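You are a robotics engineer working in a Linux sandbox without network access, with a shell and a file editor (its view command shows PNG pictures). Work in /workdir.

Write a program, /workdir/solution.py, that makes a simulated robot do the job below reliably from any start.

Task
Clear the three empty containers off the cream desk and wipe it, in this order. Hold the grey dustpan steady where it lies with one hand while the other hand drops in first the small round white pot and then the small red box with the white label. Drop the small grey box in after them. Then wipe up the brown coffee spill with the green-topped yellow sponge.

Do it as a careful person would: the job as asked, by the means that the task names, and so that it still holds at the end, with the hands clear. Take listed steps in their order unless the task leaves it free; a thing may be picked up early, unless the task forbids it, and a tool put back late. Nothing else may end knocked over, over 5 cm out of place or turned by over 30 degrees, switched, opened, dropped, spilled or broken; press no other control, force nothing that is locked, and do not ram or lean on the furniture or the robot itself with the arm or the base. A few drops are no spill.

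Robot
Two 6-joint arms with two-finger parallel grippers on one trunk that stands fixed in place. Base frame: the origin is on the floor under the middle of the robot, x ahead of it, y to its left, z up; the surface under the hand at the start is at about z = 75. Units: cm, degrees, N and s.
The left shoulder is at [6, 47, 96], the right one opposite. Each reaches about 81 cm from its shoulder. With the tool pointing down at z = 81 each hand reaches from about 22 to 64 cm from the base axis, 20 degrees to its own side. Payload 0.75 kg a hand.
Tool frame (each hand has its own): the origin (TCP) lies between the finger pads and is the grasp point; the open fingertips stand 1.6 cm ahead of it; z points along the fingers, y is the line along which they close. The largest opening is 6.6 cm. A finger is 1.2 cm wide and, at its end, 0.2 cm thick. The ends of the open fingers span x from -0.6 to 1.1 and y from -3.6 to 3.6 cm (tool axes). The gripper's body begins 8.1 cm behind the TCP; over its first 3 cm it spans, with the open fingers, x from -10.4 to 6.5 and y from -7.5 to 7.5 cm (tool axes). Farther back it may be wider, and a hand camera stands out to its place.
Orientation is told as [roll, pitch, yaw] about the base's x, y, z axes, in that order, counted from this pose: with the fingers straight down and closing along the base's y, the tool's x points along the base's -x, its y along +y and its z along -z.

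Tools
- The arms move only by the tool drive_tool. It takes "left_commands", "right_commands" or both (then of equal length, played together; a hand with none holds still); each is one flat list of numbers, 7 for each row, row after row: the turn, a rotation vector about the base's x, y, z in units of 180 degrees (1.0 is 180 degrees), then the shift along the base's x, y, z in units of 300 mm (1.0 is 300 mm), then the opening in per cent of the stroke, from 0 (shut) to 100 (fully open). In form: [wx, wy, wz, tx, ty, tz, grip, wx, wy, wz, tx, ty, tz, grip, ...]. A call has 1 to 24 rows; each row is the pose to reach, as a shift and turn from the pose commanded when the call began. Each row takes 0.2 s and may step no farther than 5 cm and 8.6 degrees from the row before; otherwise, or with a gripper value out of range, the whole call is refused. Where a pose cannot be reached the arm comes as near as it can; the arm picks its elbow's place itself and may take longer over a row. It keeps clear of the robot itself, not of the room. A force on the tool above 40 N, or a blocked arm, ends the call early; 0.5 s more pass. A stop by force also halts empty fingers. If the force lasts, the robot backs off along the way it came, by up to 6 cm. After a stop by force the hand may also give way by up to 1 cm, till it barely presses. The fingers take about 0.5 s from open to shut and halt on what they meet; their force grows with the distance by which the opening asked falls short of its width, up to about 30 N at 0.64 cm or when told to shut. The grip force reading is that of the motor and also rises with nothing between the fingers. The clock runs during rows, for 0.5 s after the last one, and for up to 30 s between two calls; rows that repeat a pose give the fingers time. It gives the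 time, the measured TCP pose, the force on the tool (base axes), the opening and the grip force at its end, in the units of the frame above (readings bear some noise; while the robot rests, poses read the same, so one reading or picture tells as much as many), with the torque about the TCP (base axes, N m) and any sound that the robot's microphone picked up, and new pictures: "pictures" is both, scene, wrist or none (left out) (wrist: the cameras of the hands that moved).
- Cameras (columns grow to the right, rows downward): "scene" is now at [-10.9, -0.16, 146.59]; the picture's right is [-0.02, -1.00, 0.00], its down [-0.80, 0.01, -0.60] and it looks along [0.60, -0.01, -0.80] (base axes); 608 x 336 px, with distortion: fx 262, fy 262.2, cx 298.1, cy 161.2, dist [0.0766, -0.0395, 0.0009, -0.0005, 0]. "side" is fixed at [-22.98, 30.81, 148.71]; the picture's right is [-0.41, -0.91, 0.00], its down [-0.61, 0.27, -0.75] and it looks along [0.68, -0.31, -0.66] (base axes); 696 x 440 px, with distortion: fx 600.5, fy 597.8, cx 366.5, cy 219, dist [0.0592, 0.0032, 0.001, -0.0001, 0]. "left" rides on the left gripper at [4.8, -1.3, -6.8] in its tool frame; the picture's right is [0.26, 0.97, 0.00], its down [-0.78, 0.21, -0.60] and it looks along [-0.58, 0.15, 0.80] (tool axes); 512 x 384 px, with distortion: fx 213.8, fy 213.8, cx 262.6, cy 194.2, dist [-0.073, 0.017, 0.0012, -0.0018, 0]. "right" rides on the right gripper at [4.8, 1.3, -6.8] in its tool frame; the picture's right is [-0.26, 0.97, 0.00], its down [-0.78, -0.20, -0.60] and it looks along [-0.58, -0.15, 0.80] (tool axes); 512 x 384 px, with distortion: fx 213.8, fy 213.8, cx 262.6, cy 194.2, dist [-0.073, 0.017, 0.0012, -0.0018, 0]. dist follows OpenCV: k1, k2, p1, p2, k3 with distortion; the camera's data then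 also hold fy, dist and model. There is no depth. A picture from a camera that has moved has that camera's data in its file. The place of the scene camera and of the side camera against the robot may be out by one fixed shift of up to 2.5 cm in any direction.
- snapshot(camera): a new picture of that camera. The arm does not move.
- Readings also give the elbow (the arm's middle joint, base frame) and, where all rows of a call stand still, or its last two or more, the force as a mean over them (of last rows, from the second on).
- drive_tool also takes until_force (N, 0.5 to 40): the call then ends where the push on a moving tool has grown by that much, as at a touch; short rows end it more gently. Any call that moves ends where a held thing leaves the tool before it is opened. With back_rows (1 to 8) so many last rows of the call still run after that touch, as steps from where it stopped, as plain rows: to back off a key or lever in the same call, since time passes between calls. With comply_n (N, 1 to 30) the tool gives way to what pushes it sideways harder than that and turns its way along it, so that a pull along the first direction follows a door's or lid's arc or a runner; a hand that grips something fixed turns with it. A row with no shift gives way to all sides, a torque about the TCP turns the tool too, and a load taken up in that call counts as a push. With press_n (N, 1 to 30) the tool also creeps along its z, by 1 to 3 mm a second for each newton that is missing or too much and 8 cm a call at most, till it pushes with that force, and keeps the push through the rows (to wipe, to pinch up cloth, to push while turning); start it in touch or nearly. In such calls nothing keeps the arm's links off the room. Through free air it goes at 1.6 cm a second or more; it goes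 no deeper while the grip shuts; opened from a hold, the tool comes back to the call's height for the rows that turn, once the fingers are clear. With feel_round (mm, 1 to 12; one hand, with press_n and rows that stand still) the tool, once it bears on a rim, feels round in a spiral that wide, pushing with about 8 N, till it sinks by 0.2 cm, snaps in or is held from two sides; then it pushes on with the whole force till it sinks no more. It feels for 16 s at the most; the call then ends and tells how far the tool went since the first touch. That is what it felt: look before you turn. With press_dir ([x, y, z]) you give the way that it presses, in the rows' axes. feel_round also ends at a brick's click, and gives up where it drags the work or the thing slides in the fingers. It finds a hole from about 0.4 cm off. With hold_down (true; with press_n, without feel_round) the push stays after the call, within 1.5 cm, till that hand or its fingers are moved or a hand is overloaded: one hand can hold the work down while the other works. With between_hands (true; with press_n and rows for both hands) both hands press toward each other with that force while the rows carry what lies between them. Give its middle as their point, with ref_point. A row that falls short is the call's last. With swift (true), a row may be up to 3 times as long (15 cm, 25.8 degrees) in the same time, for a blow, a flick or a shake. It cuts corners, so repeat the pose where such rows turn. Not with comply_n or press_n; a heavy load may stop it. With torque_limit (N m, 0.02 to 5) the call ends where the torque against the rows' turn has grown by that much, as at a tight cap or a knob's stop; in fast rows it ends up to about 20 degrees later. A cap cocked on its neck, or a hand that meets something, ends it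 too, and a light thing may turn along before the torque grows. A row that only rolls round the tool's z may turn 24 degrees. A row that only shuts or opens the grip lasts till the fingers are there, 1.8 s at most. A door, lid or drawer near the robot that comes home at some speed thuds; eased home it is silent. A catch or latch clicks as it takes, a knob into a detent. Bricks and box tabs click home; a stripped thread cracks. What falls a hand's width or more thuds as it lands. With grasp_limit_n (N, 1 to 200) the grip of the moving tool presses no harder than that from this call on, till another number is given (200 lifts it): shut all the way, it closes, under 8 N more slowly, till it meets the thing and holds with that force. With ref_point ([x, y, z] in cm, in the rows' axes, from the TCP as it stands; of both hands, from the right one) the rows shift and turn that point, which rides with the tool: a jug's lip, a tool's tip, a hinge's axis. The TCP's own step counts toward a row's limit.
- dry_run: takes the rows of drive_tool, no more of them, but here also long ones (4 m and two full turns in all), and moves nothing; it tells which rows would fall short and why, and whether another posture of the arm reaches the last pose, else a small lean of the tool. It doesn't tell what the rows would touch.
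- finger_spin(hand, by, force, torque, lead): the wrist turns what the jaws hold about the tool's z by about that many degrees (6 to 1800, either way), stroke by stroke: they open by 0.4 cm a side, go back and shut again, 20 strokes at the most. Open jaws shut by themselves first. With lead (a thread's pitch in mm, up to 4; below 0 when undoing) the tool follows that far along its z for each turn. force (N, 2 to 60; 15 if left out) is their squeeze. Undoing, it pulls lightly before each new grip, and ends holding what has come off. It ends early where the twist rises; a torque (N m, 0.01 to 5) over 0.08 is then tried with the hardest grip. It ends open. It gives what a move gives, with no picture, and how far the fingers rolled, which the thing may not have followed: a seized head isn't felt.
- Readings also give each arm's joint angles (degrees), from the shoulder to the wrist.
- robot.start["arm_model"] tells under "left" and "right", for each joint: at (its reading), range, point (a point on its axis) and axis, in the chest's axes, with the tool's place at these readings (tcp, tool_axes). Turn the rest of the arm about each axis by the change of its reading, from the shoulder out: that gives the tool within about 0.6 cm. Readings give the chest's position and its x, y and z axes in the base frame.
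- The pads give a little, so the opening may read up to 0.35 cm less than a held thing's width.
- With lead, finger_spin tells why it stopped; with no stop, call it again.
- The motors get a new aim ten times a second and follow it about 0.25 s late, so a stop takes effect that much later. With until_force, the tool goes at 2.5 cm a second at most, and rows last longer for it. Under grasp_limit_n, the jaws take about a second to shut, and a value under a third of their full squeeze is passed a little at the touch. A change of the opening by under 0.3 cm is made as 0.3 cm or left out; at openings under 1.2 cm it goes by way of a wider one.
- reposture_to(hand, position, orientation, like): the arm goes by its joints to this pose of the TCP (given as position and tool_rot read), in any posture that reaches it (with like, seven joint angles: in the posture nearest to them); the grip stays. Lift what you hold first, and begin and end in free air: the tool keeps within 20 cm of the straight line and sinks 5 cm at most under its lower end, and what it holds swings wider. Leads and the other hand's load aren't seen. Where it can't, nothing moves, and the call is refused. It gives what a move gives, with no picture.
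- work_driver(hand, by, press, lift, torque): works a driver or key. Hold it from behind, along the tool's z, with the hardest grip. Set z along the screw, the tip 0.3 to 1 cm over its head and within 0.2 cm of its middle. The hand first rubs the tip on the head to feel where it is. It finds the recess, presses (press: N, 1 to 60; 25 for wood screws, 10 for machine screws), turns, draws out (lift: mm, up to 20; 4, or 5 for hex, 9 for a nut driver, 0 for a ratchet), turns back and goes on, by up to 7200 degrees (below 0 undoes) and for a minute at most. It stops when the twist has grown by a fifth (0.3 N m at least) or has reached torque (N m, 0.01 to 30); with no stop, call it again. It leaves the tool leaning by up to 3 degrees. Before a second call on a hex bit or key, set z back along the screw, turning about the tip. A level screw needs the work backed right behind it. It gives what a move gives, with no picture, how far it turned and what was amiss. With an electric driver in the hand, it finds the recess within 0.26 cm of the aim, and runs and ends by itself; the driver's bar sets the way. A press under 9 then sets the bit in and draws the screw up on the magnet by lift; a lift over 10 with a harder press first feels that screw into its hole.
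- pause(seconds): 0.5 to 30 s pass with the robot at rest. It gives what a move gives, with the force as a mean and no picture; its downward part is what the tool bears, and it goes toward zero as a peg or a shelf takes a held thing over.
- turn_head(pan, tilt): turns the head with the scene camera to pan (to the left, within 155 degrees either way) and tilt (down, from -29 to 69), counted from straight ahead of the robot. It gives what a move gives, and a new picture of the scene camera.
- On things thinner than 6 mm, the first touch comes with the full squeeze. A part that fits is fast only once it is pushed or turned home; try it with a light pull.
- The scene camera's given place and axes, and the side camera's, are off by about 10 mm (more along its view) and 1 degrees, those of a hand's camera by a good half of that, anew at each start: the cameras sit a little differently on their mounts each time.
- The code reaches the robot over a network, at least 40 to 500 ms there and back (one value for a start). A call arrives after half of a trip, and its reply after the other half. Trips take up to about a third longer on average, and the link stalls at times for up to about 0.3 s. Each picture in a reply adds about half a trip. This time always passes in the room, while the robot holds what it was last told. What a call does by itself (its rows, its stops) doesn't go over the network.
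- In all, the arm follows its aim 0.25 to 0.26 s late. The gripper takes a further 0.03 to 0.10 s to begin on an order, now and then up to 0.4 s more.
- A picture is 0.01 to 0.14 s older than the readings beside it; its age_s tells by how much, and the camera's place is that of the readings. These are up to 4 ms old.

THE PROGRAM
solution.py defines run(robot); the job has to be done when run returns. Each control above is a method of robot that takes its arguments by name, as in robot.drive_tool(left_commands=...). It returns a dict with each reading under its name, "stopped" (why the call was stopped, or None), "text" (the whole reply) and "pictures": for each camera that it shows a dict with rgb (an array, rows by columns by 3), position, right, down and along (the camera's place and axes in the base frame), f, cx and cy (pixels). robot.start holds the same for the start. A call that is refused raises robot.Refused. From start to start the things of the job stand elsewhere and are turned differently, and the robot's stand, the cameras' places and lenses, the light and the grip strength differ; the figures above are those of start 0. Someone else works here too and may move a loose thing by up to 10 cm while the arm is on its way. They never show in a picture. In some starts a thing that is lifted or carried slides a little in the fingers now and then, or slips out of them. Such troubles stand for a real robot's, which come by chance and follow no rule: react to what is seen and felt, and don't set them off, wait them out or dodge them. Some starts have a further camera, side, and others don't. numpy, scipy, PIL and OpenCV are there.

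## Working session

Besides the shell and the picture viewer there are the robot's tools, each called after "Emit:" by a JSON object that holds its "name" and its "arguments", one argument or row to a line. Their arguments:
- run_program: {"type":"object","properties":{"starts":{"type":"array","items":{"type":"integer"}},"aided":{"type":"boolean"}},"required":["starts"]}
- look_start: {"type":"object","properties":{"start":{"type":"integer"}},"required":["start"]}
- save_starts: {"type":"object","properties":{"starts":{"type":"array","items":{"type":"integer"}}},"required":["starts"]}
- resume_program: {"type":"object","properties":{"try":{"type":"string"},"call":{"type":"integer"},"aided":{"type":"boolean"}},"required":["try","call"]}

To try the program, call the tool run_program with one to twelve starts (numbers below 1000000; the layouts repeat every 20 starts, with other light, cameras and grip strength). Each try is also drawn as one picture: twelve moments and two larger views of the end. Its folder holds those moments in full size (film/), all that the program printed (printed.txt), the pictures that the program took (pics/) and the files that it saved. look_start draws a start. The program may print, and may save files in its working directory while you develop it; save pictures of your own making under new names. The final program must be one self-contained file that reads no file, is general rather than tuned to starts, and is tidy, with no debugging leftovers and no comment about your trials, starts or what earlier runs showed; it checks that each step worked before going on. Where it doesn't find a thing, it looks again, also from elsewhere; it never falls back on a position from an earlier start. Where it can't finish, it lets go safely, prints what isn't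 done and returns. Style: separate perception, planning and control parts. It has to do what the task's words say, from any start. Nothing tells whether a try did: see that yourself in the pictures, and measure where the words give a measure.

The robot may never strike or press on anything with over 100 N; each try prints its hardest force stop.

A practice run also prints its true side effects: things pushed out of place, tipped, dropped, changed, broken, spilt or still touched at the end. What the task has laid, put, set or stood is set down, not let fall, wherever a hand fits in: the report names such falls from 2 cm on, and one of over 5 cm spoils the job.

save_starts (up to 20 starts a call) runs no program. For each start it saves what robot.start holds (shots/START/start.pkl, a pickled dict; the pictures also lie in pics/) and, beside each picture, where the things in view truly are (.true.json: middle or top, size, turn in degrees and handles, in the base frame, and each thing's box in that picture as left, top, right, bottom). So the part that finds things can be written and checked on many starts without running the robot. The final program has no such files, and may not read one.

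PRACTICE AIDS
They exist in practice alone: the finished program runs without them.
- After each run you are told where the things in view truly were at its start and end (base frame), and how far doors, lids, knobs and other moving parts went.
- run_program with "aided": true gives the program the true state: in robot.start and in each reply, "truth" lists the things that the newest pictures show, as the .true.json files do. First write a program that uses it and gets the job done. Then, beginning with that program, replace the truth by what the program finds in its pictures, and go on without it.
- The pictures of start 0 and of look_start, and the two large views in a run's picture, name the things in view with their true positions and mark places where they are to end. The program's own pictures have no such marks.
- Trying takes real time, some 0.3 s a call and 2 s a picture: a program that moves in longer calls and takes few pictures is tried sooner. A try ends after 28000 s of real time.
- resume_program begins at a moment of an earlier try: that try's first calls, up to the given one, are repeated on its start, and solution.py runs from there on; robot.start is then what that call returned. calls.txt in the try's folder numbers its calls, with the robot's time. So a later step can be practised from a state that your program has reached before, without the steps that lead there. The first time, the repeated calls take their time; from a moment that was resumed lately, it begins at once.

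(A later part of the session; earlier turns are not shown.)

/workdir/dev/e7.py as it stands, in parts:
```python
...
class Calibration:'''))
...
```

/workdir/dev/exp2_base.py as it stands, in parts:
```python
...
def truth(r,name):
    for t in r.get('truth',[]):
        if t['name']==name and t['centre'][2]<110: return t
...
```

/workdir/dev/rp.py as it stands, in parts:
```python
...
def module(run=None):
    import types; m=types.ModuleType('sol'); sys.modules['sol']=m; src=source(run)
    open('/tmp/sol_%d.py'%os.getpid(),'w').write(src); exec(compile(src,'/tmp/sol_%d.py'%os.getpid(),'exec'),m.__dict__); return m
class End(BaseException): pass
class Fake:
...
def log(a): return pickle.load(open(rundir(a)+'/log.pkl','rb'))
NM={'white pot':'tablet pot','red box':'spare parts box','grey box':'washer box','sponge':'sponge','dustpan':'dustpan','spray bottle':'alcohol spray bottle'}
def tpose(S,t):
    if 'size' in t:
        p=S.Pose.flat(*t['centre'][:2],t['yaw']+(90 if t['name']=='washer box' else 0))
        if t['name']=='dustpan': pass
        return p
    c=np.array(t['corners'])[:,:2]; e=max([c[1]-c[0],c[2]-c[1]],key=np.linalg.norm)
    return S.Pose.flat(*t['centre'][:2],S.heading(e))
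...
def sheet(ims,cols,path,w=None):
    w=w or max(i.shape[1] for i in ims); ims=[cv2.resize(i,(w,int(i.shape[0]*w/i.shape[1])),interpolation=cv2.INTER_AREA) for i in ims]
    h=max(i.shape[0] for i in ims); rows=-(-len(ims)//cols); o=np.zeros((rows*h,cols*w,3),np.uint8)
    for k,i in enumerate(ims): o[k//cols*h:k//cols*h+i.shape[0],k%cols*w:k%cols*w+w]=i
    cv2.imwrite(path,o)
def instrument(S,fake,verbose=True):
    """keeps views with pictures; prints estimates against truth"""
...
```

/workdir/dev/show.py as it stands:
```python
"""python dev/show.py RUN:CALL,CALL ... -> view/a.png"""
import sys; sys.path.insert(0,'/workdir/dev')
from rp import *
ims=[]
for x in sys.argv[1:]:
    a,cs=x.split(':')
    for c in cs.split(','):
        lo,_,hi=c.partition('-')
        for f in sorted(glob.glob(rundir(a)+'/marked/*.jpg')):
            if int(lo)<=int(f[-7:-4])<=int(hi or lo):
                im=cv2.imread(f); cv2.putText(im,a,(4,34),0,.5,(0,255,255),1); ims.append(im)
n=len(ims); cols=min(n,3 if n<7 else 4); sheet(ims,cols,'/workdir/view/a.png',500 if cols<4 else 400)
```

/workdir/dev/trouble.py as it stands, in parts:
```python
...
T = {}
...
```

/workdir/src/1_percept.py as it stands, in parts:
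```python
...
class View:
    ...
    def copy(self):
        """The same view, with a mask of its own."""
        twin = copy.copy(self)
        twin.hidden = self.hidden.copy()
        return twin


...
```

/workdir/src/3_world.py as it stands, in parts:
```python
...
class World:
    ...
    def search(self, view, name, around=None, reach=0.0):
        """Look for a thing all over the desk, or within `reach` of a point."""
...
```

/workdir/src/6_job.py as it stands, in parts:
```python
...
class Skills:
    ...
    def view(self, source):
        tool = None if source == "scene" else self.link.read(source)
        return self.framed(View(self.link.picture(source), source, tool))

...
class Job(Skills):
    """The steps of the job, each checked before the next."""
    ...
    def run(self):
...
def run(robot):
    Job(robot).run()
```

```bash
cd /workdir && cat src/4_plan.py
```

```text
# ======================================================================================
# Planning
# ======================================================================================

SIDES = ("left", "right")
OTHER = dict(zip(SIDES, SIDES[::-1]))
LOOK_DISTANCES = (9.0, 4.5)             # how far short of a grip the hand stops to look
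CARRY_LIFT, SPONGE_LIFT = 9.0, 3.5
TRAVEL_RAISE, TRAVEL_SAG = 1.2, 2.0     # how far the soft arm is aimed above a route, and may hang below it
FINGER_PLAY = 1.5                       # a thing's width plus this is the least useful opening
ARMS_APART = 2.0


class ArmModel:
    """Kinematics of one arm with the elbow up, and a cover of spheres for its links and gripper."""

    # (distance from the elbow, radius)
    FOREARM = np.array([(0, 5.3), (4, 4.6), (8, 3.6), (11, 2.9), (14, 2.9), (17, 2.9), (20, 3.2),
                        (23, 4.0), (26.5, 4.2), (30, 4.0)])
    # (x, y, z, radius) in the tool frame
    PALM = np.array([(x, y, -9.8, 2.1) for x in (-2.0, 2.0) for y in (-5.6, -2.8, 0, 2.8, 5.6)]
                    + [(0, 0, -13, 3.6), (0, 0, -16.5, 3.8), (-5, 0, -12.3, 2.4), (-8.6, 0, -11.3, 3.4)])
    # (x, y beyond the finger's inner face, z, radius)
    FINGER = np.array([(0.25, 0.1, 1.15, 0.5), (0.25, 0.25, 0.3, 0.7), (0.15, 0.45, -0.8, 0.95),
                       (0.1, 0.75, -2.3, 1.3), (0, 1.1, -4.2, 1.7), (0, 1.2, -6.5, 1.9)])
    # The stouter finger by which the robot keeps clear of its own table
    GUARDED_FINGER = np.array([(0.25, 0.25, 0.3, 1.2), (0.9, 0.7, -2.3, 1.7), (-0.9, 0.7, -2.3, 1.7),
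                               (1.75, 1.3, -4.2, 1.8), (-1.75, 1.3, -4.2, 1.8), (1.7, 1.1, -6.2, 2.35),
                               (-1.7, 1.1, -6.2, 2.35)])

    def __init__(self, side, start):
        model = start["arm_model"][side]
        points = np.array(model["point"]) + start["chest position"]
        self.side, self.shoulder = side, points[1]
        self.upper, self.fore = np.linalg.norm(points[3] - points[1]), np.linalg.norm(points[5] - points[3])
        self.hand = np.linalg.norm(np.array(model["tcp"]) - model["point"][5])
        rise, outward = points[3] - points[1], unit((points[5] - points[1])[:2])
        self.crook = np.degrees(np.arctan2(rise[:2] @ outward, rise[2])) - model["at"][1]
        self.lowest_rise = 90 - self.crook - model["range"][1][1]
        y = -1.3 if side == "left" else 1.3
        self.camera = np.array([(4.9, y, -7.2, 1.6), (4.3, y, -9.8, 2.2)])

    def _joints(self, tools):
        """Elbows, wrists, and the upper arm's rise in radians."""
        wrist = tools.p - self.hand * tools.R[..., 2]
        span = wrist - self.shoulder
        length = np.linalg.norm(span, axis=-1)
        cosine = (self.upper ** 2 + length ** 2 - self.fore ** 2) / (2 * self.upper * length)
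        rise = np.arcsin(span[..., 2] / length) + np.arccos(cosine.clip(-1, 1))
        upper = np.cos(rise)[..., None] * unit(span * [1, 1, 0]) + np.sin(rise)[..., None] * UP
        return self.shoulder + self.upper * upper, wrist, rise

    def slack(self, tools):
        """How far each pose is from the end of the arm's range: cm of reach, or eights of degrees."""
        elbow, wrist, rise = self._joints(tools)
        span, forearm = wrist - self.shoulder, unit(wrist - elbow)
        hinge = unit(np.cross(forearm, tools.R[..., 2]))

        def angle(a, b):
            return np.degrees(np.arccos((a * b).sum(axis=-1).clip(-1, 1)))

        pitch = angle(forearm, tools.R[..., 2])
        spare = [np.degrees(rise) - self.lowest_rise, pitch - 12, 124 - pitch,
                 100 - angle(hinge, unit(np.cross(UP, span))), 160 - angle(hinge, tools.R[..., 1])]
        return np.min([self.upper + self.fore - 0.3 - np.linalg.norm(span, axis=-1),
                       np.linalg.norm(span[..., :2], axis=-1) - 12, np.min(spare, axis=0) / 8], axis=0)

    def spheres(self, tools, opening, finger=FINGER):
        """Centres (poses, spheres, 3) and radii of the cover; the fingers' come last."""
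        elbow, wrist, _ = self._joints(tools)
        upper, side = elbow - self.shoulder, unit(np.cross(UP, wrist - self.shoulder))
        crook = np.radians(self.crook)
        bend = np.cos(crook) * (np.cos(crook) * upper - np.sin(crook) * np.cross(side, upper))
        spread = (np.asarray(opening)[..., None] / 2 * tools.R[..., 1])[..., None, :]
        rigid = np.vstack([self.PALM, self.camera])
        centres = [self.shoulder + np.linspace(0.2, 1, 7)[:, None] * bend[..., None, :],
                   elbow[..., None, :] + self.FOREARM[:, :1] / 30 * (wrist - elbow)[..., None, :],
                   tools.outward(rigid[:, :3]),
                   *(tools.outward(finger[:, :3] * [1, sign, 1]) + sign * spread for sign in (1, -1))]
        radii = np.r_[np.full(6, 3.0), 5.0, self.FOREARM[:, 1], rigid[:, 3], finger[:, 3], finger[:, 3]]
        return np.concatenate(centres, axis=-2), radii

    def coordinates(self, tools):
        """Poses as distance and bearing from the shoulder, height, yaw from that bearing, tilt, lean."""
        reach = tools.p - self.shoulder
        yaw, pitch, lean = Rotation.from_matrix(tools.R @ FINGERS_DOWN).as_euler("ZYX", True).T
        return columns(np.linalg.norm(reach[..., :2], axis=-1), heading(reach), tools.p[..., 2],
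                       wrap(yaw - heading(reach)), -pitch, lean)

    def poses(self, coordinates):
        distance, bearing, z, yaw, tilt, lean = np.asarray(coordinates, float).T
        place = rotated(turn("z", bearing), columns(distance, 0, z)) + self.shoulder * [1, 1, 0]
        return Pose(place, tool_axes(bearing + yaw, tilt, lean))

    def strain(self, tools):
        """A cost for postures far from the one in which the hand works best."""
        _, _, _, yaw, tilt, lean = self.coordinates(tools).T
        return (yaw / 70) ** 2 + 2 * (yaw / 100) ** 6 + ((tilt - 8) / 28) ** 2 + (lean / 30) ** 2


def sphere_gaps(centres, radii, other_centres, other_radii):
    """For each of many covers of spheres, the gap to one other cover."""
    apart = (cdist(centres.reshape(-1, 3), other_centres) - other_radii).min(axis=1)
    return (apart.reshape(centres.shape[:-1]) - radii).min(axis=-1)


def crowding(gaps, comfortable=2.0):
    """A cost that grows as a gap closes, and is infinite once it has."""
    return np.where(gaps > 0, 3.0 * (1 - gaps / comfortable).clip(0) ** 2, np.inf)


@dataclass(frozen=True)
class Solid:
    """A box to keep `margin` away from; `rounding` widens it into an upright cylinder."""
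    pose: Pose
    half: np.ndarray
    margin: float
    rounding: float = 0.0

    @staticmethod
    def spanning(frame, xs, ys, zs, margin, rounding=0.0):
        spans = np.array([xs, ys, zs], float)
        middle = Pose(frame.outward(spans.mean(axis=1)), frame.R)
        return Solid(middle, np.ptp(spans, axis=1) / 2, margin, rounding)

    def distance(self, points):
        x, y, z = np.moveaxis(abs(self.pose.inward(points)) - self.half, -1, 0)
        level = np.hypot(x.clip(0), y.clip(0)) + np.maximum(x, y).clip(max=0) - self.rounding
        return np.hypot(level.clip(0), z.clip(0)) + np.maximum(level, z).clip(max=0) - self.margin

    def gaps(self, centres, radii):
        """For each of many covers of spheres, the gap to this solid; those far off aren't looked into."""
        middles, spread = centres.mean(axis=0), np.linalg.norm(np.ptp(centres, axis=0), axis=-1)
        near = self.distance(middles) - radii - spread < 6
        return (self.distance(centres[:, near]) - radii[near]).min(axis=1, initial=6.0)


ROBOT_TABLE = Solid.spanning(Pose.flat(0, 0, 0), (-40, 17.5), (-70, 70), (-20, 8.3), 0.0)


def solids_of(name, shape, frame):
    length, width, height = shape.size
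    if name == BOTTLE:
        return [Solid.spanning(frame, (0, 0), (0, 0), zs, 1.0, radius)
                for zs, radius in (((0, 12), 3.75), ((12, 18), 2.8), ((18, 24), 4.2))]
    if name == PAN:
        slope = np.degrees(np.arctan2(PAN_WALL_HEIGHT, PAN_LIP - PAN_WALL_KINK))
        taper = frame @ Pose(np.array([PAN_WALL_KINK, 0, PAN_WALL_HEIGHT]), turn("y", slope))
        walls = [Solid.spanning(frame, (PAN_BACK, PAN_BACK + 1.3), (-PAN_HALF_WIDTH, PAN_HALF_WIDTH),
                                (0, PAN_WALL_HEIGHT), 0.4)]
        for sign in (1, -1):
            ys = (sign * (PAN_HALF_WIDTH - 0.3), sign * PAN_HALF_WIDTH)
            walls += [Solid.spanning(frame, (PAN_BACK, PAN_WALL_KINK), ys, (0, PAN_WALL_HEIGHT), 0.4),
                      Solid.spanning(taper, (0, 16.8), ys, (-5, 0), 0.4)]
        return walls + [Solid.spanning(frame, (-PAN_LIP, PAN_BACK), (-1.1, 1.1), (3.1, 6.3), 0.3)]
    if not shape.period:
        return [Solid.spanning(frame, (0, 0), (0, 0), (0, height), 0.3, width / 2)]
    return [Solid.spanning(frame, (-length / 2, length / 2), (-width / 2, width / 2), (0, height), 0.3)]


def underside(shape):
    """Points round the rim of a shape's bottom."""
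    length, width, _ = shape.size
    if not shape.period:
        return rings((width / 2, 0))[::2]
    xs, ys = (np.linspace(-side / 2, side / 2, int(side / 1.8) + 2) for side in (length, width))
    return np.array([(x, y, 0) for x in xs for y in ys if x in xs[[0, -1]] or y in ys[[0, -1]]])


class Space:
    """The free space round one arm."""

    ROUTE_STEP = np.array([2.5, 2.5, 2.5, 5.0, 5.0, 5.0])                   # these are in the arm's coordinates
    DETOUR_LIMITS = np.array([(-18, -25, 0, -30, -15, -8), (5, 25, 25, 30, 15, 8)])

    def __init__(self, arm, calibration, solids, other_arm=None):
        self.arm, self.calibration, self.solids, self.other_arm = arm, calibration, solids, other_arm

    def slack(self, tools):
        return self.arm.slack(self.calibration.as_read(self.arm.side, tools))

    def cover(self, tools, opening, load=None):
        """The spheres of the arm and of the points (tool frame) that it carries."""
        centres, radii = self.arm.spheres(tools, opening)
        if load is None:
            return centres, radii
        return np.concatenate([centres, tools.outward(load)], axis=1), np.r_[radii, np.full(load.shape[-2], 0.2)]

    def gaps(self, tools, opening, load=None):
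        """For each pose, the room (cm) that is left: in reach, over the desk, to each obstacle."""
        read = self.calibration.as_read(self.arm.side, tools)
        guarded, guarded_radii = self.arm.spheres(read, opening, self.arm.GUARDED_FINGER)
        centres, radii = self.cover(tools, opening, load)
        palm = slice(12, len(guarded_radii) - 2 * len(self.arm.GUARDED_FINGER))
        table = np.minimum(ROBOT_TABLE.gaps(centres[:, 12:], radii[12:]),
                           ROBOT_TABLE.gaps(guarded[:, 12:], guarded_radii[12:]))
        gaps = [self.arm.slack(read), (centres[:, palm, 2] - radii[palm]).min(axis=1) - DESK_Z - 0.7, 2 * table]
        gaps += [solid.gaps(centres, radii) for solid in self.solids]
        if self.other_arm is not None:
            gaps.append(sphere_gaps(centres, radii, *self.other_arm) - ARMS_APART)
        return np.stack(gaps, axis=1)

    def costs(self, paths, opening, load=None):
        """For a stack of paths: how cramped and awkward each is; infinite where it can't be taken."""
        costs = np.full(len(paths), np.inf)
        reached = self.slack(paths[:, -1]) > 0
        if reached.any():
            paths, opening = paths[reached], np.broadcast_to(opening, len(reached))[reached]
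            load = load[reached] if np.ndim(load) == 3 else load
            gaps = np.min([self.gaps(paths[:, k], opening, load) for k in range(paths.p.shape[1])], axis=0)
            costs[reached] = crowding(gaps).sum(axis=1) + self.arm.strain(paths[:, -1])
        return costs

    def _way_through(self, corners, opening, load):
        """Closely spaced poses through corners (arm coordinates), and by how much they lack room and spare room.

        The arm may sag. Gaps that are narrow at an end mustn't close, and should widen away from it.
        """
        legs = [np.linspace(a, b, int(np.ceil(abs((b - a) / self.ROUTE_STEP).max())) + 1)[1:]
                for a, b in zip(corners, corners[1:])]
        tools = self.arm.poses(np.vstack([corners[0], *legs]))
        gaps = np.minimum(*(self.gaps(tools.shifted(z * UP), opening, load) for z in (TRAVEL_RAISE, -TRAVEL_SAG)))
        wanted = np.r_[0.0, 0.0, np.full(gaps.shape[1] - 2, 1.0)]
        needed = np.minimum(wanted, gaps[[0, -1]].min(axis=0) - 0.4).clip(-0.4)
        for end in (0, -1):
            away = np.linalg.norm(tools.p - tools.p[end], axis=1)[:, None]
            wanted = np.minimum(wanted, gaps[end] - 0.3 + 0.15 * away)
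        return tools, (needed - gaps).clip(0).sum(), (wanted - gaps).clip(0).sum()

    def route(self, start, goal, opening, load=None):
        """Poses from start to goal, or None. Tries the direct way, then higher ones, then varies the best so far."""
        ends, rng = np.array([self.arm.coordinates(start), self.arm.coordinates(goal)]), np.random.default_rng(0)
        lifts = [np.outer(ends[:, 2].max() + extra - ends[:, 2], [0, 0, 1, 0, 0, 0]) for extra in (0, 3, 6, 10)]
        swerves = rng.uniform(*self.DETOUR_LIMITS, (60, 2, 6)) * np.linspace(0.2, 1, 60)[:, None, None]
        detours, best, least_lack, narrow = [np.zeros((2, 6)), *lifts, *swerves], None, np.inf, None
        for k in range(500):
            change = np.ptp(self.DETOUR_LIMITS, axis=0) * now_and_then(rng, (2, 6), 0.4, 0.25)
            detour = detours[k] if k < len(detours) else np.clip(best + change, *self.DETOUR_LIMITS)
            tools, lack, lack_to_spare = self._way_through([ends[0], *(ends + detour), ends[1]], opening, load)
            if lack_to_spare == 0:
                return tools
            if lack_to_spare < least_lack:
                best, least_lack = detour, lack_to_spare
                narrow = tools if lack == 0 else narrow
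            elif lack == 0 and narrow is None:
                narrow = tools
        return narrow


# ---- Ways to grip ----------------------------------------------------------------------

@dataclass(frozen=True)
class Grasp:
    """A way to grip a thing, or a stack of ways."""
    path: Pose                          # tool poses in the thing's frame: two to look from, then to the grip
    held: Pose                          # the thing in the tool frame, once the fingers have squared it up
    width: np.ndarray                   # the opening then
    opening: np.ndarray                 # the opening on the way in
    cost: np.ndarray

    @staticmethod
    def entering(tools, squared, width, opening, cost, back=None):
        """Grips reached along a line; by default it runs between the vertical and the fingers' direction."""
        back = unit(UP - tools.R[..., 2]) if back is None else back
        path = Pose.stack([tools.shifted(distance * back) for distance in (*LOOK_DISTANCES, 0.0)])
        return Grasp(path, squared.inverse(), *columns(width, opening, cost).T)

    def __getitem__(self, index):
< truncated lines 271-291 >
...3 * tight) & (side < 4.2)
    opening = np.where(narrow, np.minimum(side + FINGER_PLAY, FULL_OPENING), FULL_OPENING)
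    along, across = along * (extent / 2 - 1.3).clip(0), across * (opening - 1.0 - side) / 2
    lean *= np.degrees(2 * min(height - 0.8, 1.6) / (opening + side))       # the higher fingertip must still catch

    def tool(yaw_turned, leaning, sideways, spread):
        R = turn("z", yaw_turned) @ turn("x", leaning) @ tool_axes(0, tilt)
        p = rotated(turn("z", yaw), columns(along, sideways, 0)) - R @ [0.25, 0, TIP_AHEAD - min(1.4, 0.45 * height)]
        lowest = (R[:, 2] @ (FINGERTIP * [1, 0, 1]).T).min(axis=1) - abs(R[:, 2, 1]) * spread / 2
        p[:, 2] = max(0.35, height - 4.0) - lowest
        return Pose(p, R)

    cost = (abs(skew) / 7 + abs(lean) / 5 + 0.7 * abs(along) + 2 * abs(across) + (side - 4.2).clip(0)
            + 1.2 * (opening < FULL_OPENING))
    return Grasp.entering(tool(yaw + skew, lean, across, opening), tool(yaw, 0 * lean, 0, 0), side, opening, cost)


def handle_grasps():
    x, yaw, tilt, lean = np.array(list(itertools.product(
        (-8.5, -11.5, -14.5), (0, 180), (-25, -12, 0, 15, 30, 45), (-40, -25, -12, 0, 12, 25, 40)))).T
    R = turn("z", yaw) @ turn("x", lean) @ tool_axes(0, tilt)
    tools = Pose(columns(x, 0, handle_height(x)) - R @ [0.2, 0, 0], R)
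    return Grasp.entering(tools, tools, 2.2, FULL_OPENING, ((x + 11) / 5) ** 2 + (lean / 25) ** 2)


def sponge_grasps(shape, bite=2.6):
    """The sponge is as wide as the open hand, so it is pinched at a corner, which enters the fingers aslant."""
    length, width, _ = shape.size
    quarter, tilt = np.array(list(itertools.product(range(4), (0, 8, 16, 25, 35)))).T
    outward = turn("z", 45 + 90 * quarter)[..., 0]
    tips = np.sign(outward) * [length / 2, width / 2, 0] - bite * outward + 0.7 * UP
    R = tool_axes(heading(-outward), tilt)
    tools = Pose(tips - R @ [0.25, 0, TIP_AHEAD], R)
    return Grasp.entering(tools, tools, 2 * bite, FULL_OPENING, tilt / 20, unit(UP + 0.6 * outward))


@dataclass(frozen=True)
class Transfer:
    """A way to get a container into the dustpan, or a stack of ways."""
    grasp: Grasp
    spot: Pose                          # the container as it is let go, in the dustpan's frame
    cost: np.ndarray

    def __getitem__(self, index):
        return Transfer(self.grasp[index], self.spot[index], self.cost[index])

    def __len__(self):
        return len(self.cost)

    def release(self, pan):
        return pan @ self.spot @ self.grasp.held.inverse()


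@dataclass(frozen=True)
class Plan:
    """Which hand moves the next container and how; and how the other hand holds the dustpan."""
    picker: str
    transfer: Transfer
    hold: Grasp = None                  # None: the other hand stays as it is
    hold_late: bool = False             # there's room for the hold only once the container is lifted
    cost: float = 0.0


class Planner:
    """Chooses where to look from, how to grip, and where to let go."""

    def __init__(self, arms, calibration, world):
        self.arms, self.calibration, self.world = arms, calibration, world
        self.rng = np.random.default_rng(0)

    def space(self, side, other_tool=None, without=()):
        """The room for an arm, the other arm's tool being at a pose, with some things left out."""
        world, solids = self.world, []
        if world.corner is not None:
            solids += [Solid.spanning(Pose.flat(*world.corner, 0), *spans, 1.5) for spans in FURNITURE.values()]
            if BOTTLE not in world.things:
                solids.append(Solid.spanning(Pose.flat(*world.corner, 0), *zip(*BOTTLE_AREA), (0, 24), 0.0))
        for name, thing in world.things.items():
            if name not in without:
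                solids += solids_of(name, thing.shape, thing.pose)
            elif name == PAN:
                solids += solids_of(name, thing.shape, thing.pose)[:-1]
        other = None if other_tool is None else self.arms[OTHER[side]].spheres(other_tool, 4.0)
        return Space(self.arms[side], self.calibration, solids, other)

    def parking(self, side):
        """High up and drawn in, out of the head camera's way."""
        return self.arms[side].poses((19, -50, 113, 0, 0, 0) if side == "left" else (22, 32, 112, 0, 0, 0))

    @staticmethod
    def viewpoint(space, point, distance, twist=0.0):
        """A tool pose whose camera has a point in clear view, about `distance` ahead of the TCP."""
        yaw, tilt, angle, farther = np.array(list(itertools.product(
            range(-60, 61, 15), (-12, 0, 15, 30, 45), (12, 20, 32), (0, 3, 6)))).T
        R = tool_axes(heading(point - space.arm.shoulder) + yaw, tilt)
        rays = rotated(turn("y", -angle), columns(0, 0, distance + farther + 7))
        tools = Pose(point - rotated(R, space.arm.camera[0, :3] + rays), R)
        costs = space.costs(Pose.stack([tools.shifted(-(TRAVEL_SAG + 2) * UP), tools]), FULL_OPENING)
        costs += ((yaw - twist) / 20) ** 2 + ((angle - 12) / 12) ** 2 + farther / 3
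        return tools[costs.argmin()] if np.isfinite(costs.min()) else None

    @staticmethod
    def rated(space, thing, grasps, lift=CARRY_LIFT):
        """The possible ones among some grasps, with their full cost, the best first."""
        paths = thing.pose @ grasps.path
        stops = [paths[:, -1].shifted(lift * UP), *(paths[:, k] for k in range(paths.p.shape[1]))]
        costs = grasps.cost + space.costs(Pose.stack(stops), grasps.opening)
        return replace(grasps, cost=costs)[np.argsort(costs)[:np.isfinite(costs).sum()]]

    def transfers(self, side, other_tool, name, count=3000):
        """Good ways to get a container into the dustpan, each to another spot; the best first."""
        thing, pan, rng = self.world.things[name], self.world.things[PAN].pose, self.rng
        space = self.space(side, other_tool, (name,))
        grasps = self.rated(space, thing, container_grasps(thing.shape, rng))
        if not len(grasps):
            return None
        many, rim, height = 12 * count, underside(thing.shape), thing.shape.size[2]
        chances = np.exp((grasps.cost[0] - grasps.cost) / 2)
        grasps = grasps[rng.choice(len(grasps), many, p=chances / chances.sum())]
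        spots = rng.uniform((-2, -10.5, 0), (9.5, 10.5, 0), (many, 3))
        aim = heading(pan.outward(spots) - space.arm.shoulder) - pan.yaw + rng.normal(0, 28, many)
        extra_tilt = now_and_then(rng, many, 0.5, 32 if height < 2.5 else 8, -8)
        R = turn("ZYZ", columns(aim, -extra_tilt, -heading(-grasps.held.R[:, 0])))
        spots[:, 2] = 0.5 + now_and_then(rng, many, 0.5, 3, 0) - (R[:, 2] @ rim.T).min(axis=1)
        fall = spots[:, 2] + height / 2 * (R[:, 2, 2] - 1)
        costs = (grasps.cost + (1.0 if height < 2.5 else 2.0) * fall + 3 * (fall > 1.7)
                 + (spots[:, 0] - 6).clip(0) ** 2 / 5)
        ways = Transfer(grasps, Pose(spots + PAN_FLOOR * UP, R), costs)
        ways = ways[np.flatnonzero((space.slack(ways.release(pan)) > 0) & (fall < 3.8))[:count]]
        if not len(ways):
            return None
        tools = ways.release(pan)
        costs = ways.cost + space.costs(Pose.stack([tools.shifted(lift * UP) for lift in (CARRY_LIFT, 3, 0)]),
                                        ways.grasp.width + FINGER_PLAY, ways.grasp.held.outward(rim))
        for other in map(self.world.things.get, self.world.cleared):
            costs += self._stacking(solids_of(other.name, other.shape, other.pose)[0], name, ways)
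        order = np.argsort(costs)[:np.isfinite(costs).sum()]
        cells = np.c_[ways.spot.p[order, :2] / 1.5, ways.spot.p[order, 2] / 2, ways.spot.yaw[order] / 60].round()
        order = order[np.sort(np.unique(cells, axis=0, return_index=True)[1])[:90]]
        return replace(ways, cost=costs)[order] if len(order) else None

    def _stacking(self, solid, name, ways):
        """For each way, the cost of letting a container fall on a solid."""
        rims = (self.world.things[PAN].pose @ ways.spot).outward(underside(self.world.things[name].shape))
        rims[..., 2] = DESK_Z + 1.0
        return 12.0 * (solid.gaps(rims, np.full(rims.shape[1], 0.2)) < 0)

    def _release_cover(self, side, name, ways, lift=0.0):
        tools = ways.release(self.world.things[PAN].pose).shifted(lift * UP)
        load = ways.grasp.held.outward(underside(self.world.things[name].shape))
        return self.space(side).cover(tools, ways.grasp.width + FINGER_PLAY, load)

    def _clashes(self, side, name, ways, later_name, later_ways):
        """For each spot of one container, the cost that it adds to each way of a later one."""
        cover = self._release_cover(side, later_name, later_ways)
        spots = self.world.things[PAN].pose @ ways.spot
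        shape = self.world.things[name].shape
        solids = [solids_of(name, shape, Pose.flat(*p[:2], yaw, DESK_Z + PAN_FLOOR))[0]
                  for p, yaw in zip(spots.p, spots.yaw)]
        return np.array([crowding(solid.gaps(*cover)) + self._stacking(solid, later_name, later_ways)
                         for solid in solids])

    def _ways_with_room_for_last(self, picker, names):
        """Ways for the first containers, with the cost for each choice of their spots, all following."""
        ways = [self.transfers(picker, None, name) for name in names]
        if any(way is None for way in ways):
            return None, None
        axes = [tuple(k for k in range(len(names)) if k != own) for own in range(len(names))]
        table = sum(np.expand_dims(way.cost, axis) for way, axis in zip(ways, axes))
        if len(names) == 2:
            table = table + self._clashes(picker, names[0], ways[0], names[1], ways[1])
        if GREY_BOX in self.world.unseen:
            return ways, table
        own, other = (self.transfers(side, None, GREY_BOX) for side in (picker, OTHER[picker]))
        last = np.full(table.shape, 40.0 if other is None else other.cost[0] + 2)
        if own is not None:
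            clashes = sum(np.expand_dims(self._clashes(picker, name, way, GREY_BOX, own), axis)
                          for name, way, axis in zip(names, ways, axes))
            last = np.minimum(last, (own.cost + clashes).min(axis=-1))
        return ways, table + last

    def with_pan_held(self, names, holding=None):
        """The plan for the first of these containers, chosen so that the others can follow.

        `holding` is the side and tool pose of a hand that holds the dustpan already.
        """
        pan, plans = self.world.things[PAN], []
        for holder in SIDES if holding is None else holding[:1]:
            picker = OTHER[holder]
            holds = self.rated(self.space(holder, None, (PAN,)), pan, handle_grasps())[:80]
            ways, table = self._ways_with_room_for_last(picker, names) if len(holds) else (None, None)
            if ways is None:
                continue
            releasing = [[self._release_cover(picker, name, way, lift) for lift in (0, CARRY_LIFT)]
                         for name, way in zip(names, ways)]
            picking = [[self.arms[picker].spheres(self.world.things[name].pose @ way.grasp.path[:, k], FULL_OPENING)
                        for k in (0, -1)] for name, way in zip(names, ways)]
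            for hold in holds if holding is None else [None]:
                tool = holding[1] if hold is None else pan.pose @ hold.path[-1]
                cover = self.arms[holder].spheres(tool, 3.0)
                for late in (False, True) if holding is None else (False,):
                    total = table + (0.0 if hold is None else hold.cost + 25 * late)
                    for k in range(len(names)):
                        covers = releasing[k] + ([] if late else picking[k])
                        gaps = np.min([sphere_gaps(*c, *cover) for c in covers], axis=0) - ARMS_APART
                        if late and k == 0:
                            hover = self.arms[holder].spheres(pan.pose @ hold.path[0], FULL_OPENING)
                            gaps = np.minimum(gaps, sphere_gaps(*releasing[0][1], *hover) - ARMS_APART)
                        total = total + crowding(gaps, 4.0).reshape(-1, *[1] * (len(names) - 1 - k))
                    best = np.unravel_index(total.argmin(), total.shape)
                    if np.isfinite(total[best]):
                        plans.append(Plan(picker, ways[0][best[0]], hold, late, total[best]))
        return min(plans, key=lambda plan: plan.cost, default=None)

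    def with_either_hand(self, name):
        ways = {side: self.transfers(side, self.parking(OTHER[side]), name) for side in SIDES}
        plans = [Plan(side, way[0], cost=way.cost[0]) for side, way in ways.items() if way is not None]
        return min(plans, key=lambda plan: plan.cost, default=None)

    def sponge_plan(self):
        """The hand and the grasp for wiping, or None."""
        sponge, plans = self.world.things[SPONGE], []
        for side in SIDES:
            space = self.space(side, self.parking(OTHER[side]), (SPONGE,))
            for grasp in self.rated(space, sponge, sponge_grasps(sponge.shape), SPONGE_LIFT):
                strokes = self.strokes(space, grasp.held, self.world.spill, DESK_Z)
                if strokes:
                    plans.append((grasp.cost - len(strokes) / 8, side, grasp))
        return min(plans, key=lambda plan: plan[0])[1:] if plans else None

    def strokes(self, space, held, stain, level):
        """Tool poses that rub to and fro over a stain, on three arcs about the shoulder from near to far.

        The sponge presses hardest between its middle and the fingers, so that is the part that follows the arcs.
        """
        offsets = stain - space.arm.shoulder
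        distances, bearings = np.linalg.norm(offsets[:, :2], axis=1), heading(offsets)
        middle, spread = (distances.max() + distances.min()) / 2, max(np.ptp(distances) / 2 - 1.0, 1.0)
        per_cm = np.degrees(1 / middle)
        span = np.arange(bearings.min() - 4.5 * per_cm, bearings.max() + 4.5 * per_cm, per_cm)
        tool = held.inverse().shifted(held.inverse().p * [-0.5, -0.5, 0])
        load, strokes = held.outward(underside(self.world.things[SPONGE].shape)), []
        for distance in middle + spread * np.array([-1.0, 0.0, 1.0]):
            places = space.arm.poses(columns(distance, span, level, 0, 0, 0)).p
            arc = Pose(places, turn("z", span - heading(-held.R[0]))) @ tool
            clear = np.isfinite(space.costs(Pose.stack([arc.shifted(SPONGE_LIFT * UP), arc]), 4.0, load))
            runs = [list(run) for free, run in itertools.groupby(range(len(arc)), clear.__getitem__) if free]
            lane = max(runs, key=len, default=[])
            if len(lane) >= 6:
                turns = [lane[k] for k in (len(lane) // 2, 0, -1, len(lane) // 2)]
                for start, end in zip(turns, turns[1:]):
                    strokes += arc[np.linspace(start, end, abs(end - start) // 2 + 2).round().astype(int)]
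        return strokes
```

```bash
cd /workdir && cat > dev/relerr.py <<'E'
import re,sys,glob,numpy as np
for f in sorted(sum([glob.glob(f'/workdir/runs/{int(a):03d}_*/trace.txt') for a in sys.argv[1:]],[])):
    pan=None; out=[]; prev=''; cl=[]
    for l in open(f):
        m=re.search(r'dustp e([-+.\d]+),([-+.\d]+)',l)
        if m: pan=np.array([float(m[1]),float(m[2])])
        m=re.match(r'\[(\d+)\] place (left|right) (white|red b|grey ) e([-+.\d]+),([-+.\d]+),\+0\.3',l)
        if m: d=np.array([float(m[4]),float(m[5])])-pan; out.append(f'{m[2][0]}{m[3][:2]}:{d[0]:+.1f},{d[1]:+.1f}')
        m=re.search(r"close (\w+) (\w+).*array\(\[(.*)\]\)",l)
        if m:
            v=np.array([float(x) for x in m[3].split(',')]); cl.append(np.hypot(*v[:2]))
    print(f.split('/')[-2], 'pan',pan,' '.join(out),' maxclose %.1f'%max(cl or [0]))
E
python dev/relerr.py 18 19 20
```

```text
019_start14 pan [ 0.1 -0.1] lwh:+0.4,-0.8 lre:-0.3,+0.1  maxclose 0.8
019_start15 pan [ 0.3 -0.7] lwh:-0.2,+0.2 lre:+0.0,+0.2 lgr:-0.3,+0.0  maxclose 0.5
019_start16 pan [ 0.7 -0.1] lwh:-0.2,+0.0 lre:+0.0,+0.1 lgr:+0.4,-0.2  maxclose 0.4
019_start17 pan [ 0.6 -0.1] lwh:-0.4,-0.2 lre:-0.1,-0.2  maxclose 0.3
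019_start18 pan [-0.5 -0.3] lwh:+0.1,+0.2 lre:+0.3,+0.0 lgr:+0.3,-0.1  maxclose 0.4
019_start19 pan [-0.1 -0.5] lwh:+1.1,-0.9 lre:+0.6,-0.1 rgr:+0.5,+0.2  maxclose 1.4
019_start44 pan [ 0.2 -0.6] lwh:-0.3,+0.1 lre:+0.2,-0.3 rgr:+0.2,+0.4  maxclose 0.3
019_start45 pan [ 0.6 -0.2] lwh:-0.4,+0.3 lre:-0.3,+0.1 rgr:-0.3,+0.7  maxclose 0.3
019_start46 pan [-0.1  0.1]   maxclose 0.3
019_start47 pan [ 0.3 -0. ] lwh:+0.7,-0.9 lre:+0.0,+0.2 rgr:+0.2,+0.1  maxclose 0.5
019_start48 pan [ 0.4 -0.3] rwh:-0.2,+0.4 rre:+0.0,-0.1 rgr:+0.0,+0.2  maxclose 0.8
019_start51 pan [ 0.9 -0.5] lwh:-0.8,+0.4 lre:-0.5,+0.4 lgr:-0.3,+0.4  maxclose 0.2
020_start40 pan [ 0.1 -0.3] lwh:-0.2,+0.6 lre:+0.1,+0.5 lgr:+0.0,+0.5  maxclose 0.3
020_start41 pan [-3.8  0.6] lwh:+2.7,+2.3 lre:+1.6,+3.2  maxclose 2.0
020_start43 pan [ 0.3 -0.1] lwh:-0.6,-0.1 lre:-0.2,+0.0 lgr:-0.1,-0.2  maxclose 0.4
020_start49 pan [0.6 0.1] lwh:-0.5,+0.3 lre:-0.4,-0.3 lgr:-0.3,+0.4  maxclose 0.3
020_start50 pan [ 0.  -0.4] rwh:+0.1,+0.0 rre:+0.1,+0.1 rgr:+0.2,+0.1  maxclose 0.3
020_start52 pan [-0.7 -0.7] lwh:+0.1,+0.1 lwh:+0.1,+0.0  maxclose 0.2
020_start53 pan [0.5 0.1] lwh:+0.0,-0.1 lre:+0.0,+0.0 lgr:+0.2,-0.1  maxclose 0.6
020_start54 pan [-0.1 -0.2] lwh:+0.2,+0.2 lre:+0.8,-1.2 lgr:+0.2,+0.1  maxclose 0.8
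020_start55 pan [ 0.2 -0.4] lwh:+0.3,+0.0 lre:+0.4,-0.1 lgr:+0.2,+0.0  maxclose 0.4
020_start57 pan [ 0.7 -0.1] lwh:-0.9,-0.2 lre:-0.2,-0.2 lgr:-0.1,-0.3  maxclose 0.4
020_start66 pan [ 0.1 -0.1] lwh:+0.0,-0.8 lre:+0.1,+0.1 lgr:+10.4,+7.9  maxclose 0.5
020_start68 pan [0.3 0. ] rwh:-0.1,-0.1 rre:+0.2,+0.0 rgr:+0.1,+0.2  maxclose 0.8
```

```bash
cd /workdir && export OMP_NUM_THREADS=1 OPENBLAS_NUM_THREADS=1; python dev/show.py 20.41:5-24; grep -A1 'BA ' runs/020_start41/trace.txt | tail -2
```

```text
[23] BA 3.2s white e-3.2,+1.4,+0.0,+0 | grey  e-3.2,+1.3,+0.0,-1 | spong e-3.2,+1.6,+0.0,-1 | red b e-3.7,+1.4,+0.0,-0 | dustp e-3.8,+0.7,+0.0,-0
    5du:0.14 5re:0.10 5sp:0.07 5gr:0.11 5wh:0.35 7re:0.03 7sp:0.04 7gr:0.04 7wh:0.06 9sp:0.03 9gr:0.05 9wh:0.04 11sp:0.03 11gr:0.03 11wh:0.05 13du:0.27 16du:0.08 16re:0.03 18du:0.05 18sp:0.04 18gr:0.10 18wh:0.18 20du:0.04 20re:0.04 20sp:0.06 20gr:0.07 20wh:0.12 22sp:0.07 22gr:0.06 22wh:0.07
```

View /workdir/view/a.png

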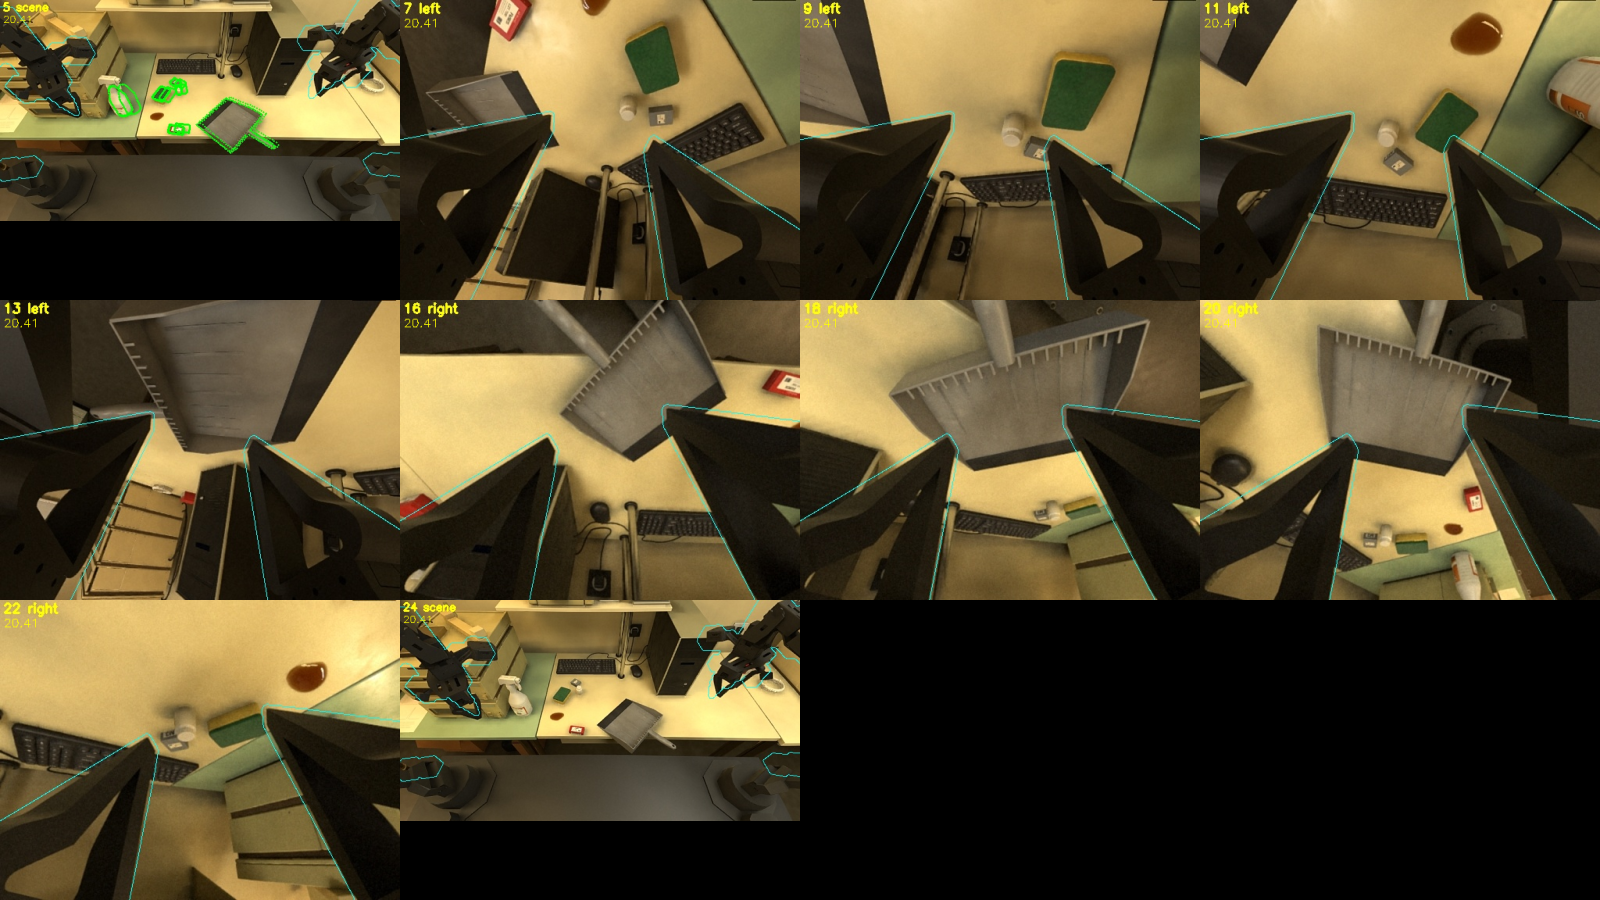

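```bash
cd /workdir && export OMP_NUM_THREADS=1 OPENBLAS_NUM_THREADS=1; cat > dev/t_ba.py <<'E'
"""replay calibration with current source; print BA results and the tension of each sighting"""
import sys; sys.path.insert(0,'/workdir/dev')
from rp import *
import io,contextlib
def one(a,show=False):
    S=module(); L=log(a); n=next(i for i,(m,k,r) in enumerate(L) if m=='turn_head')
    fake=Fake(L); V=instrument(S,fake,False); res=[]
    ols=S.least_squares; last={}
    def ls(*x,**k): r=ols(*x,**k); last['fit']=r; return r
    S.least_squares=ls
    os_=S.Calibration._solve
    def solve(s,sg):
        out=os_(s,sg); fit=last['fit']; J,r=fit.jac,fit.fun; n=len(fit.x); ends=n+np.cumsum([len(x.edges[3]) for x in sg]); T=[]
        for e,x in zip(ends,sg):
            rest=np.ones(len(r),bool); rest[e-len(x.edges[3]):e]=False
            st=np.linalg.lstsq(J[rest],-r[rest],rcond=None)[0]; T.append(np.sum((J[rest]@st)**2))
        p=out[0]; E=[(p[m].p-tpose(S,fake.truth[NM[m]]).p)[:2] for m in p if NM[m] in fake.truth]
        res.append(f"   prior {fit.x@fit.x:5.0f} max {abs(fit.x).max():.1f} data {r[n:]@r[n:]:4.0f} n{len(sg)} err {np.round(np.mean(E,0),1) if E else ''} T: "+' '.join(f'{sg[k].view.call}{sg[k].name[:2]}:{T[k]:.0f}(m{out[1][k]:.2f},s{sg[k].score:.2f},c{sg[k].coverage:.2f})' for k in np.argsort(T)[::-1][:3]))
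        last['sg']=sg; return out
    S.Calibration._solve=solve
    oc=S.Job.calibrate
    def cal(j,s): oc(j,s); raise End('ok')
    S.Job.calibrate=cal
    try: S.run(fake)
    except End as e: 
        if str(e)!='ok': res.append(str(e))
    if show:
        ims={}
        for x in last['sg']:
            im=ims.setdefault(x.view.call,x.view.bgr.copy())
            for u,w in zip(x.edges[2],x.edges[3]): cv2.circle(im,(int(u[0]),int(u[1])),2 if w>.5 else 1,(0,255,0) if w>.5 else (0,0,255),-1)
        sheet(list(ims.values()),3,'/workdir/view/a.png',512)
    return a+'\n'+'\n'.join(res)
if __name__=='__main__':
    from multiprocessing import Pool
    if len(sys.argv)==2 and '.' in sys.argv[1]: print(one(sys.argv[1],True)); sys.exit()
    runs=[]
    for a in sys.argv[1:]: runs+=[a] if '.' in a else [f'{a}.{d.split("start")[-1]}' for d in sorted(glob.glob(f'/workdir/runs/{int(a):03d}_*'))]
    with Pool(2,maxtasksperchild=1) as p:
        for r in p.imap(one,runs): print(r,flush=True)
E
python dev/t_ba.py 20.41
```

```text
20.41
   prior   141 max 4.7 data  157 n29 err [-3.1  1.6] T: 13du:132(m0.16,s0.55,c0.68) 7re:8(m0.03,s0.74,c0.66) 9sp:6(m0.04,s0.97,c1.00)
   prior   140 max 4.7 data  102 n28 err [-3.1  1.6] T: 13du:131(m0.16,s0.55,c0.68) 9sp:6(m0.04,s0.97,c1.00) 7re:6(m0.03,s0.74,c0.66)
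   prior   154 max 5.0 data  128 n30 err [-3.4  1.3] T: 13du:142(m0.27,s0.57,c0.78) 16du:8(m0.08,s0.62,c0.81) 16re:6(m0.03,s0.88,c0.68)
```

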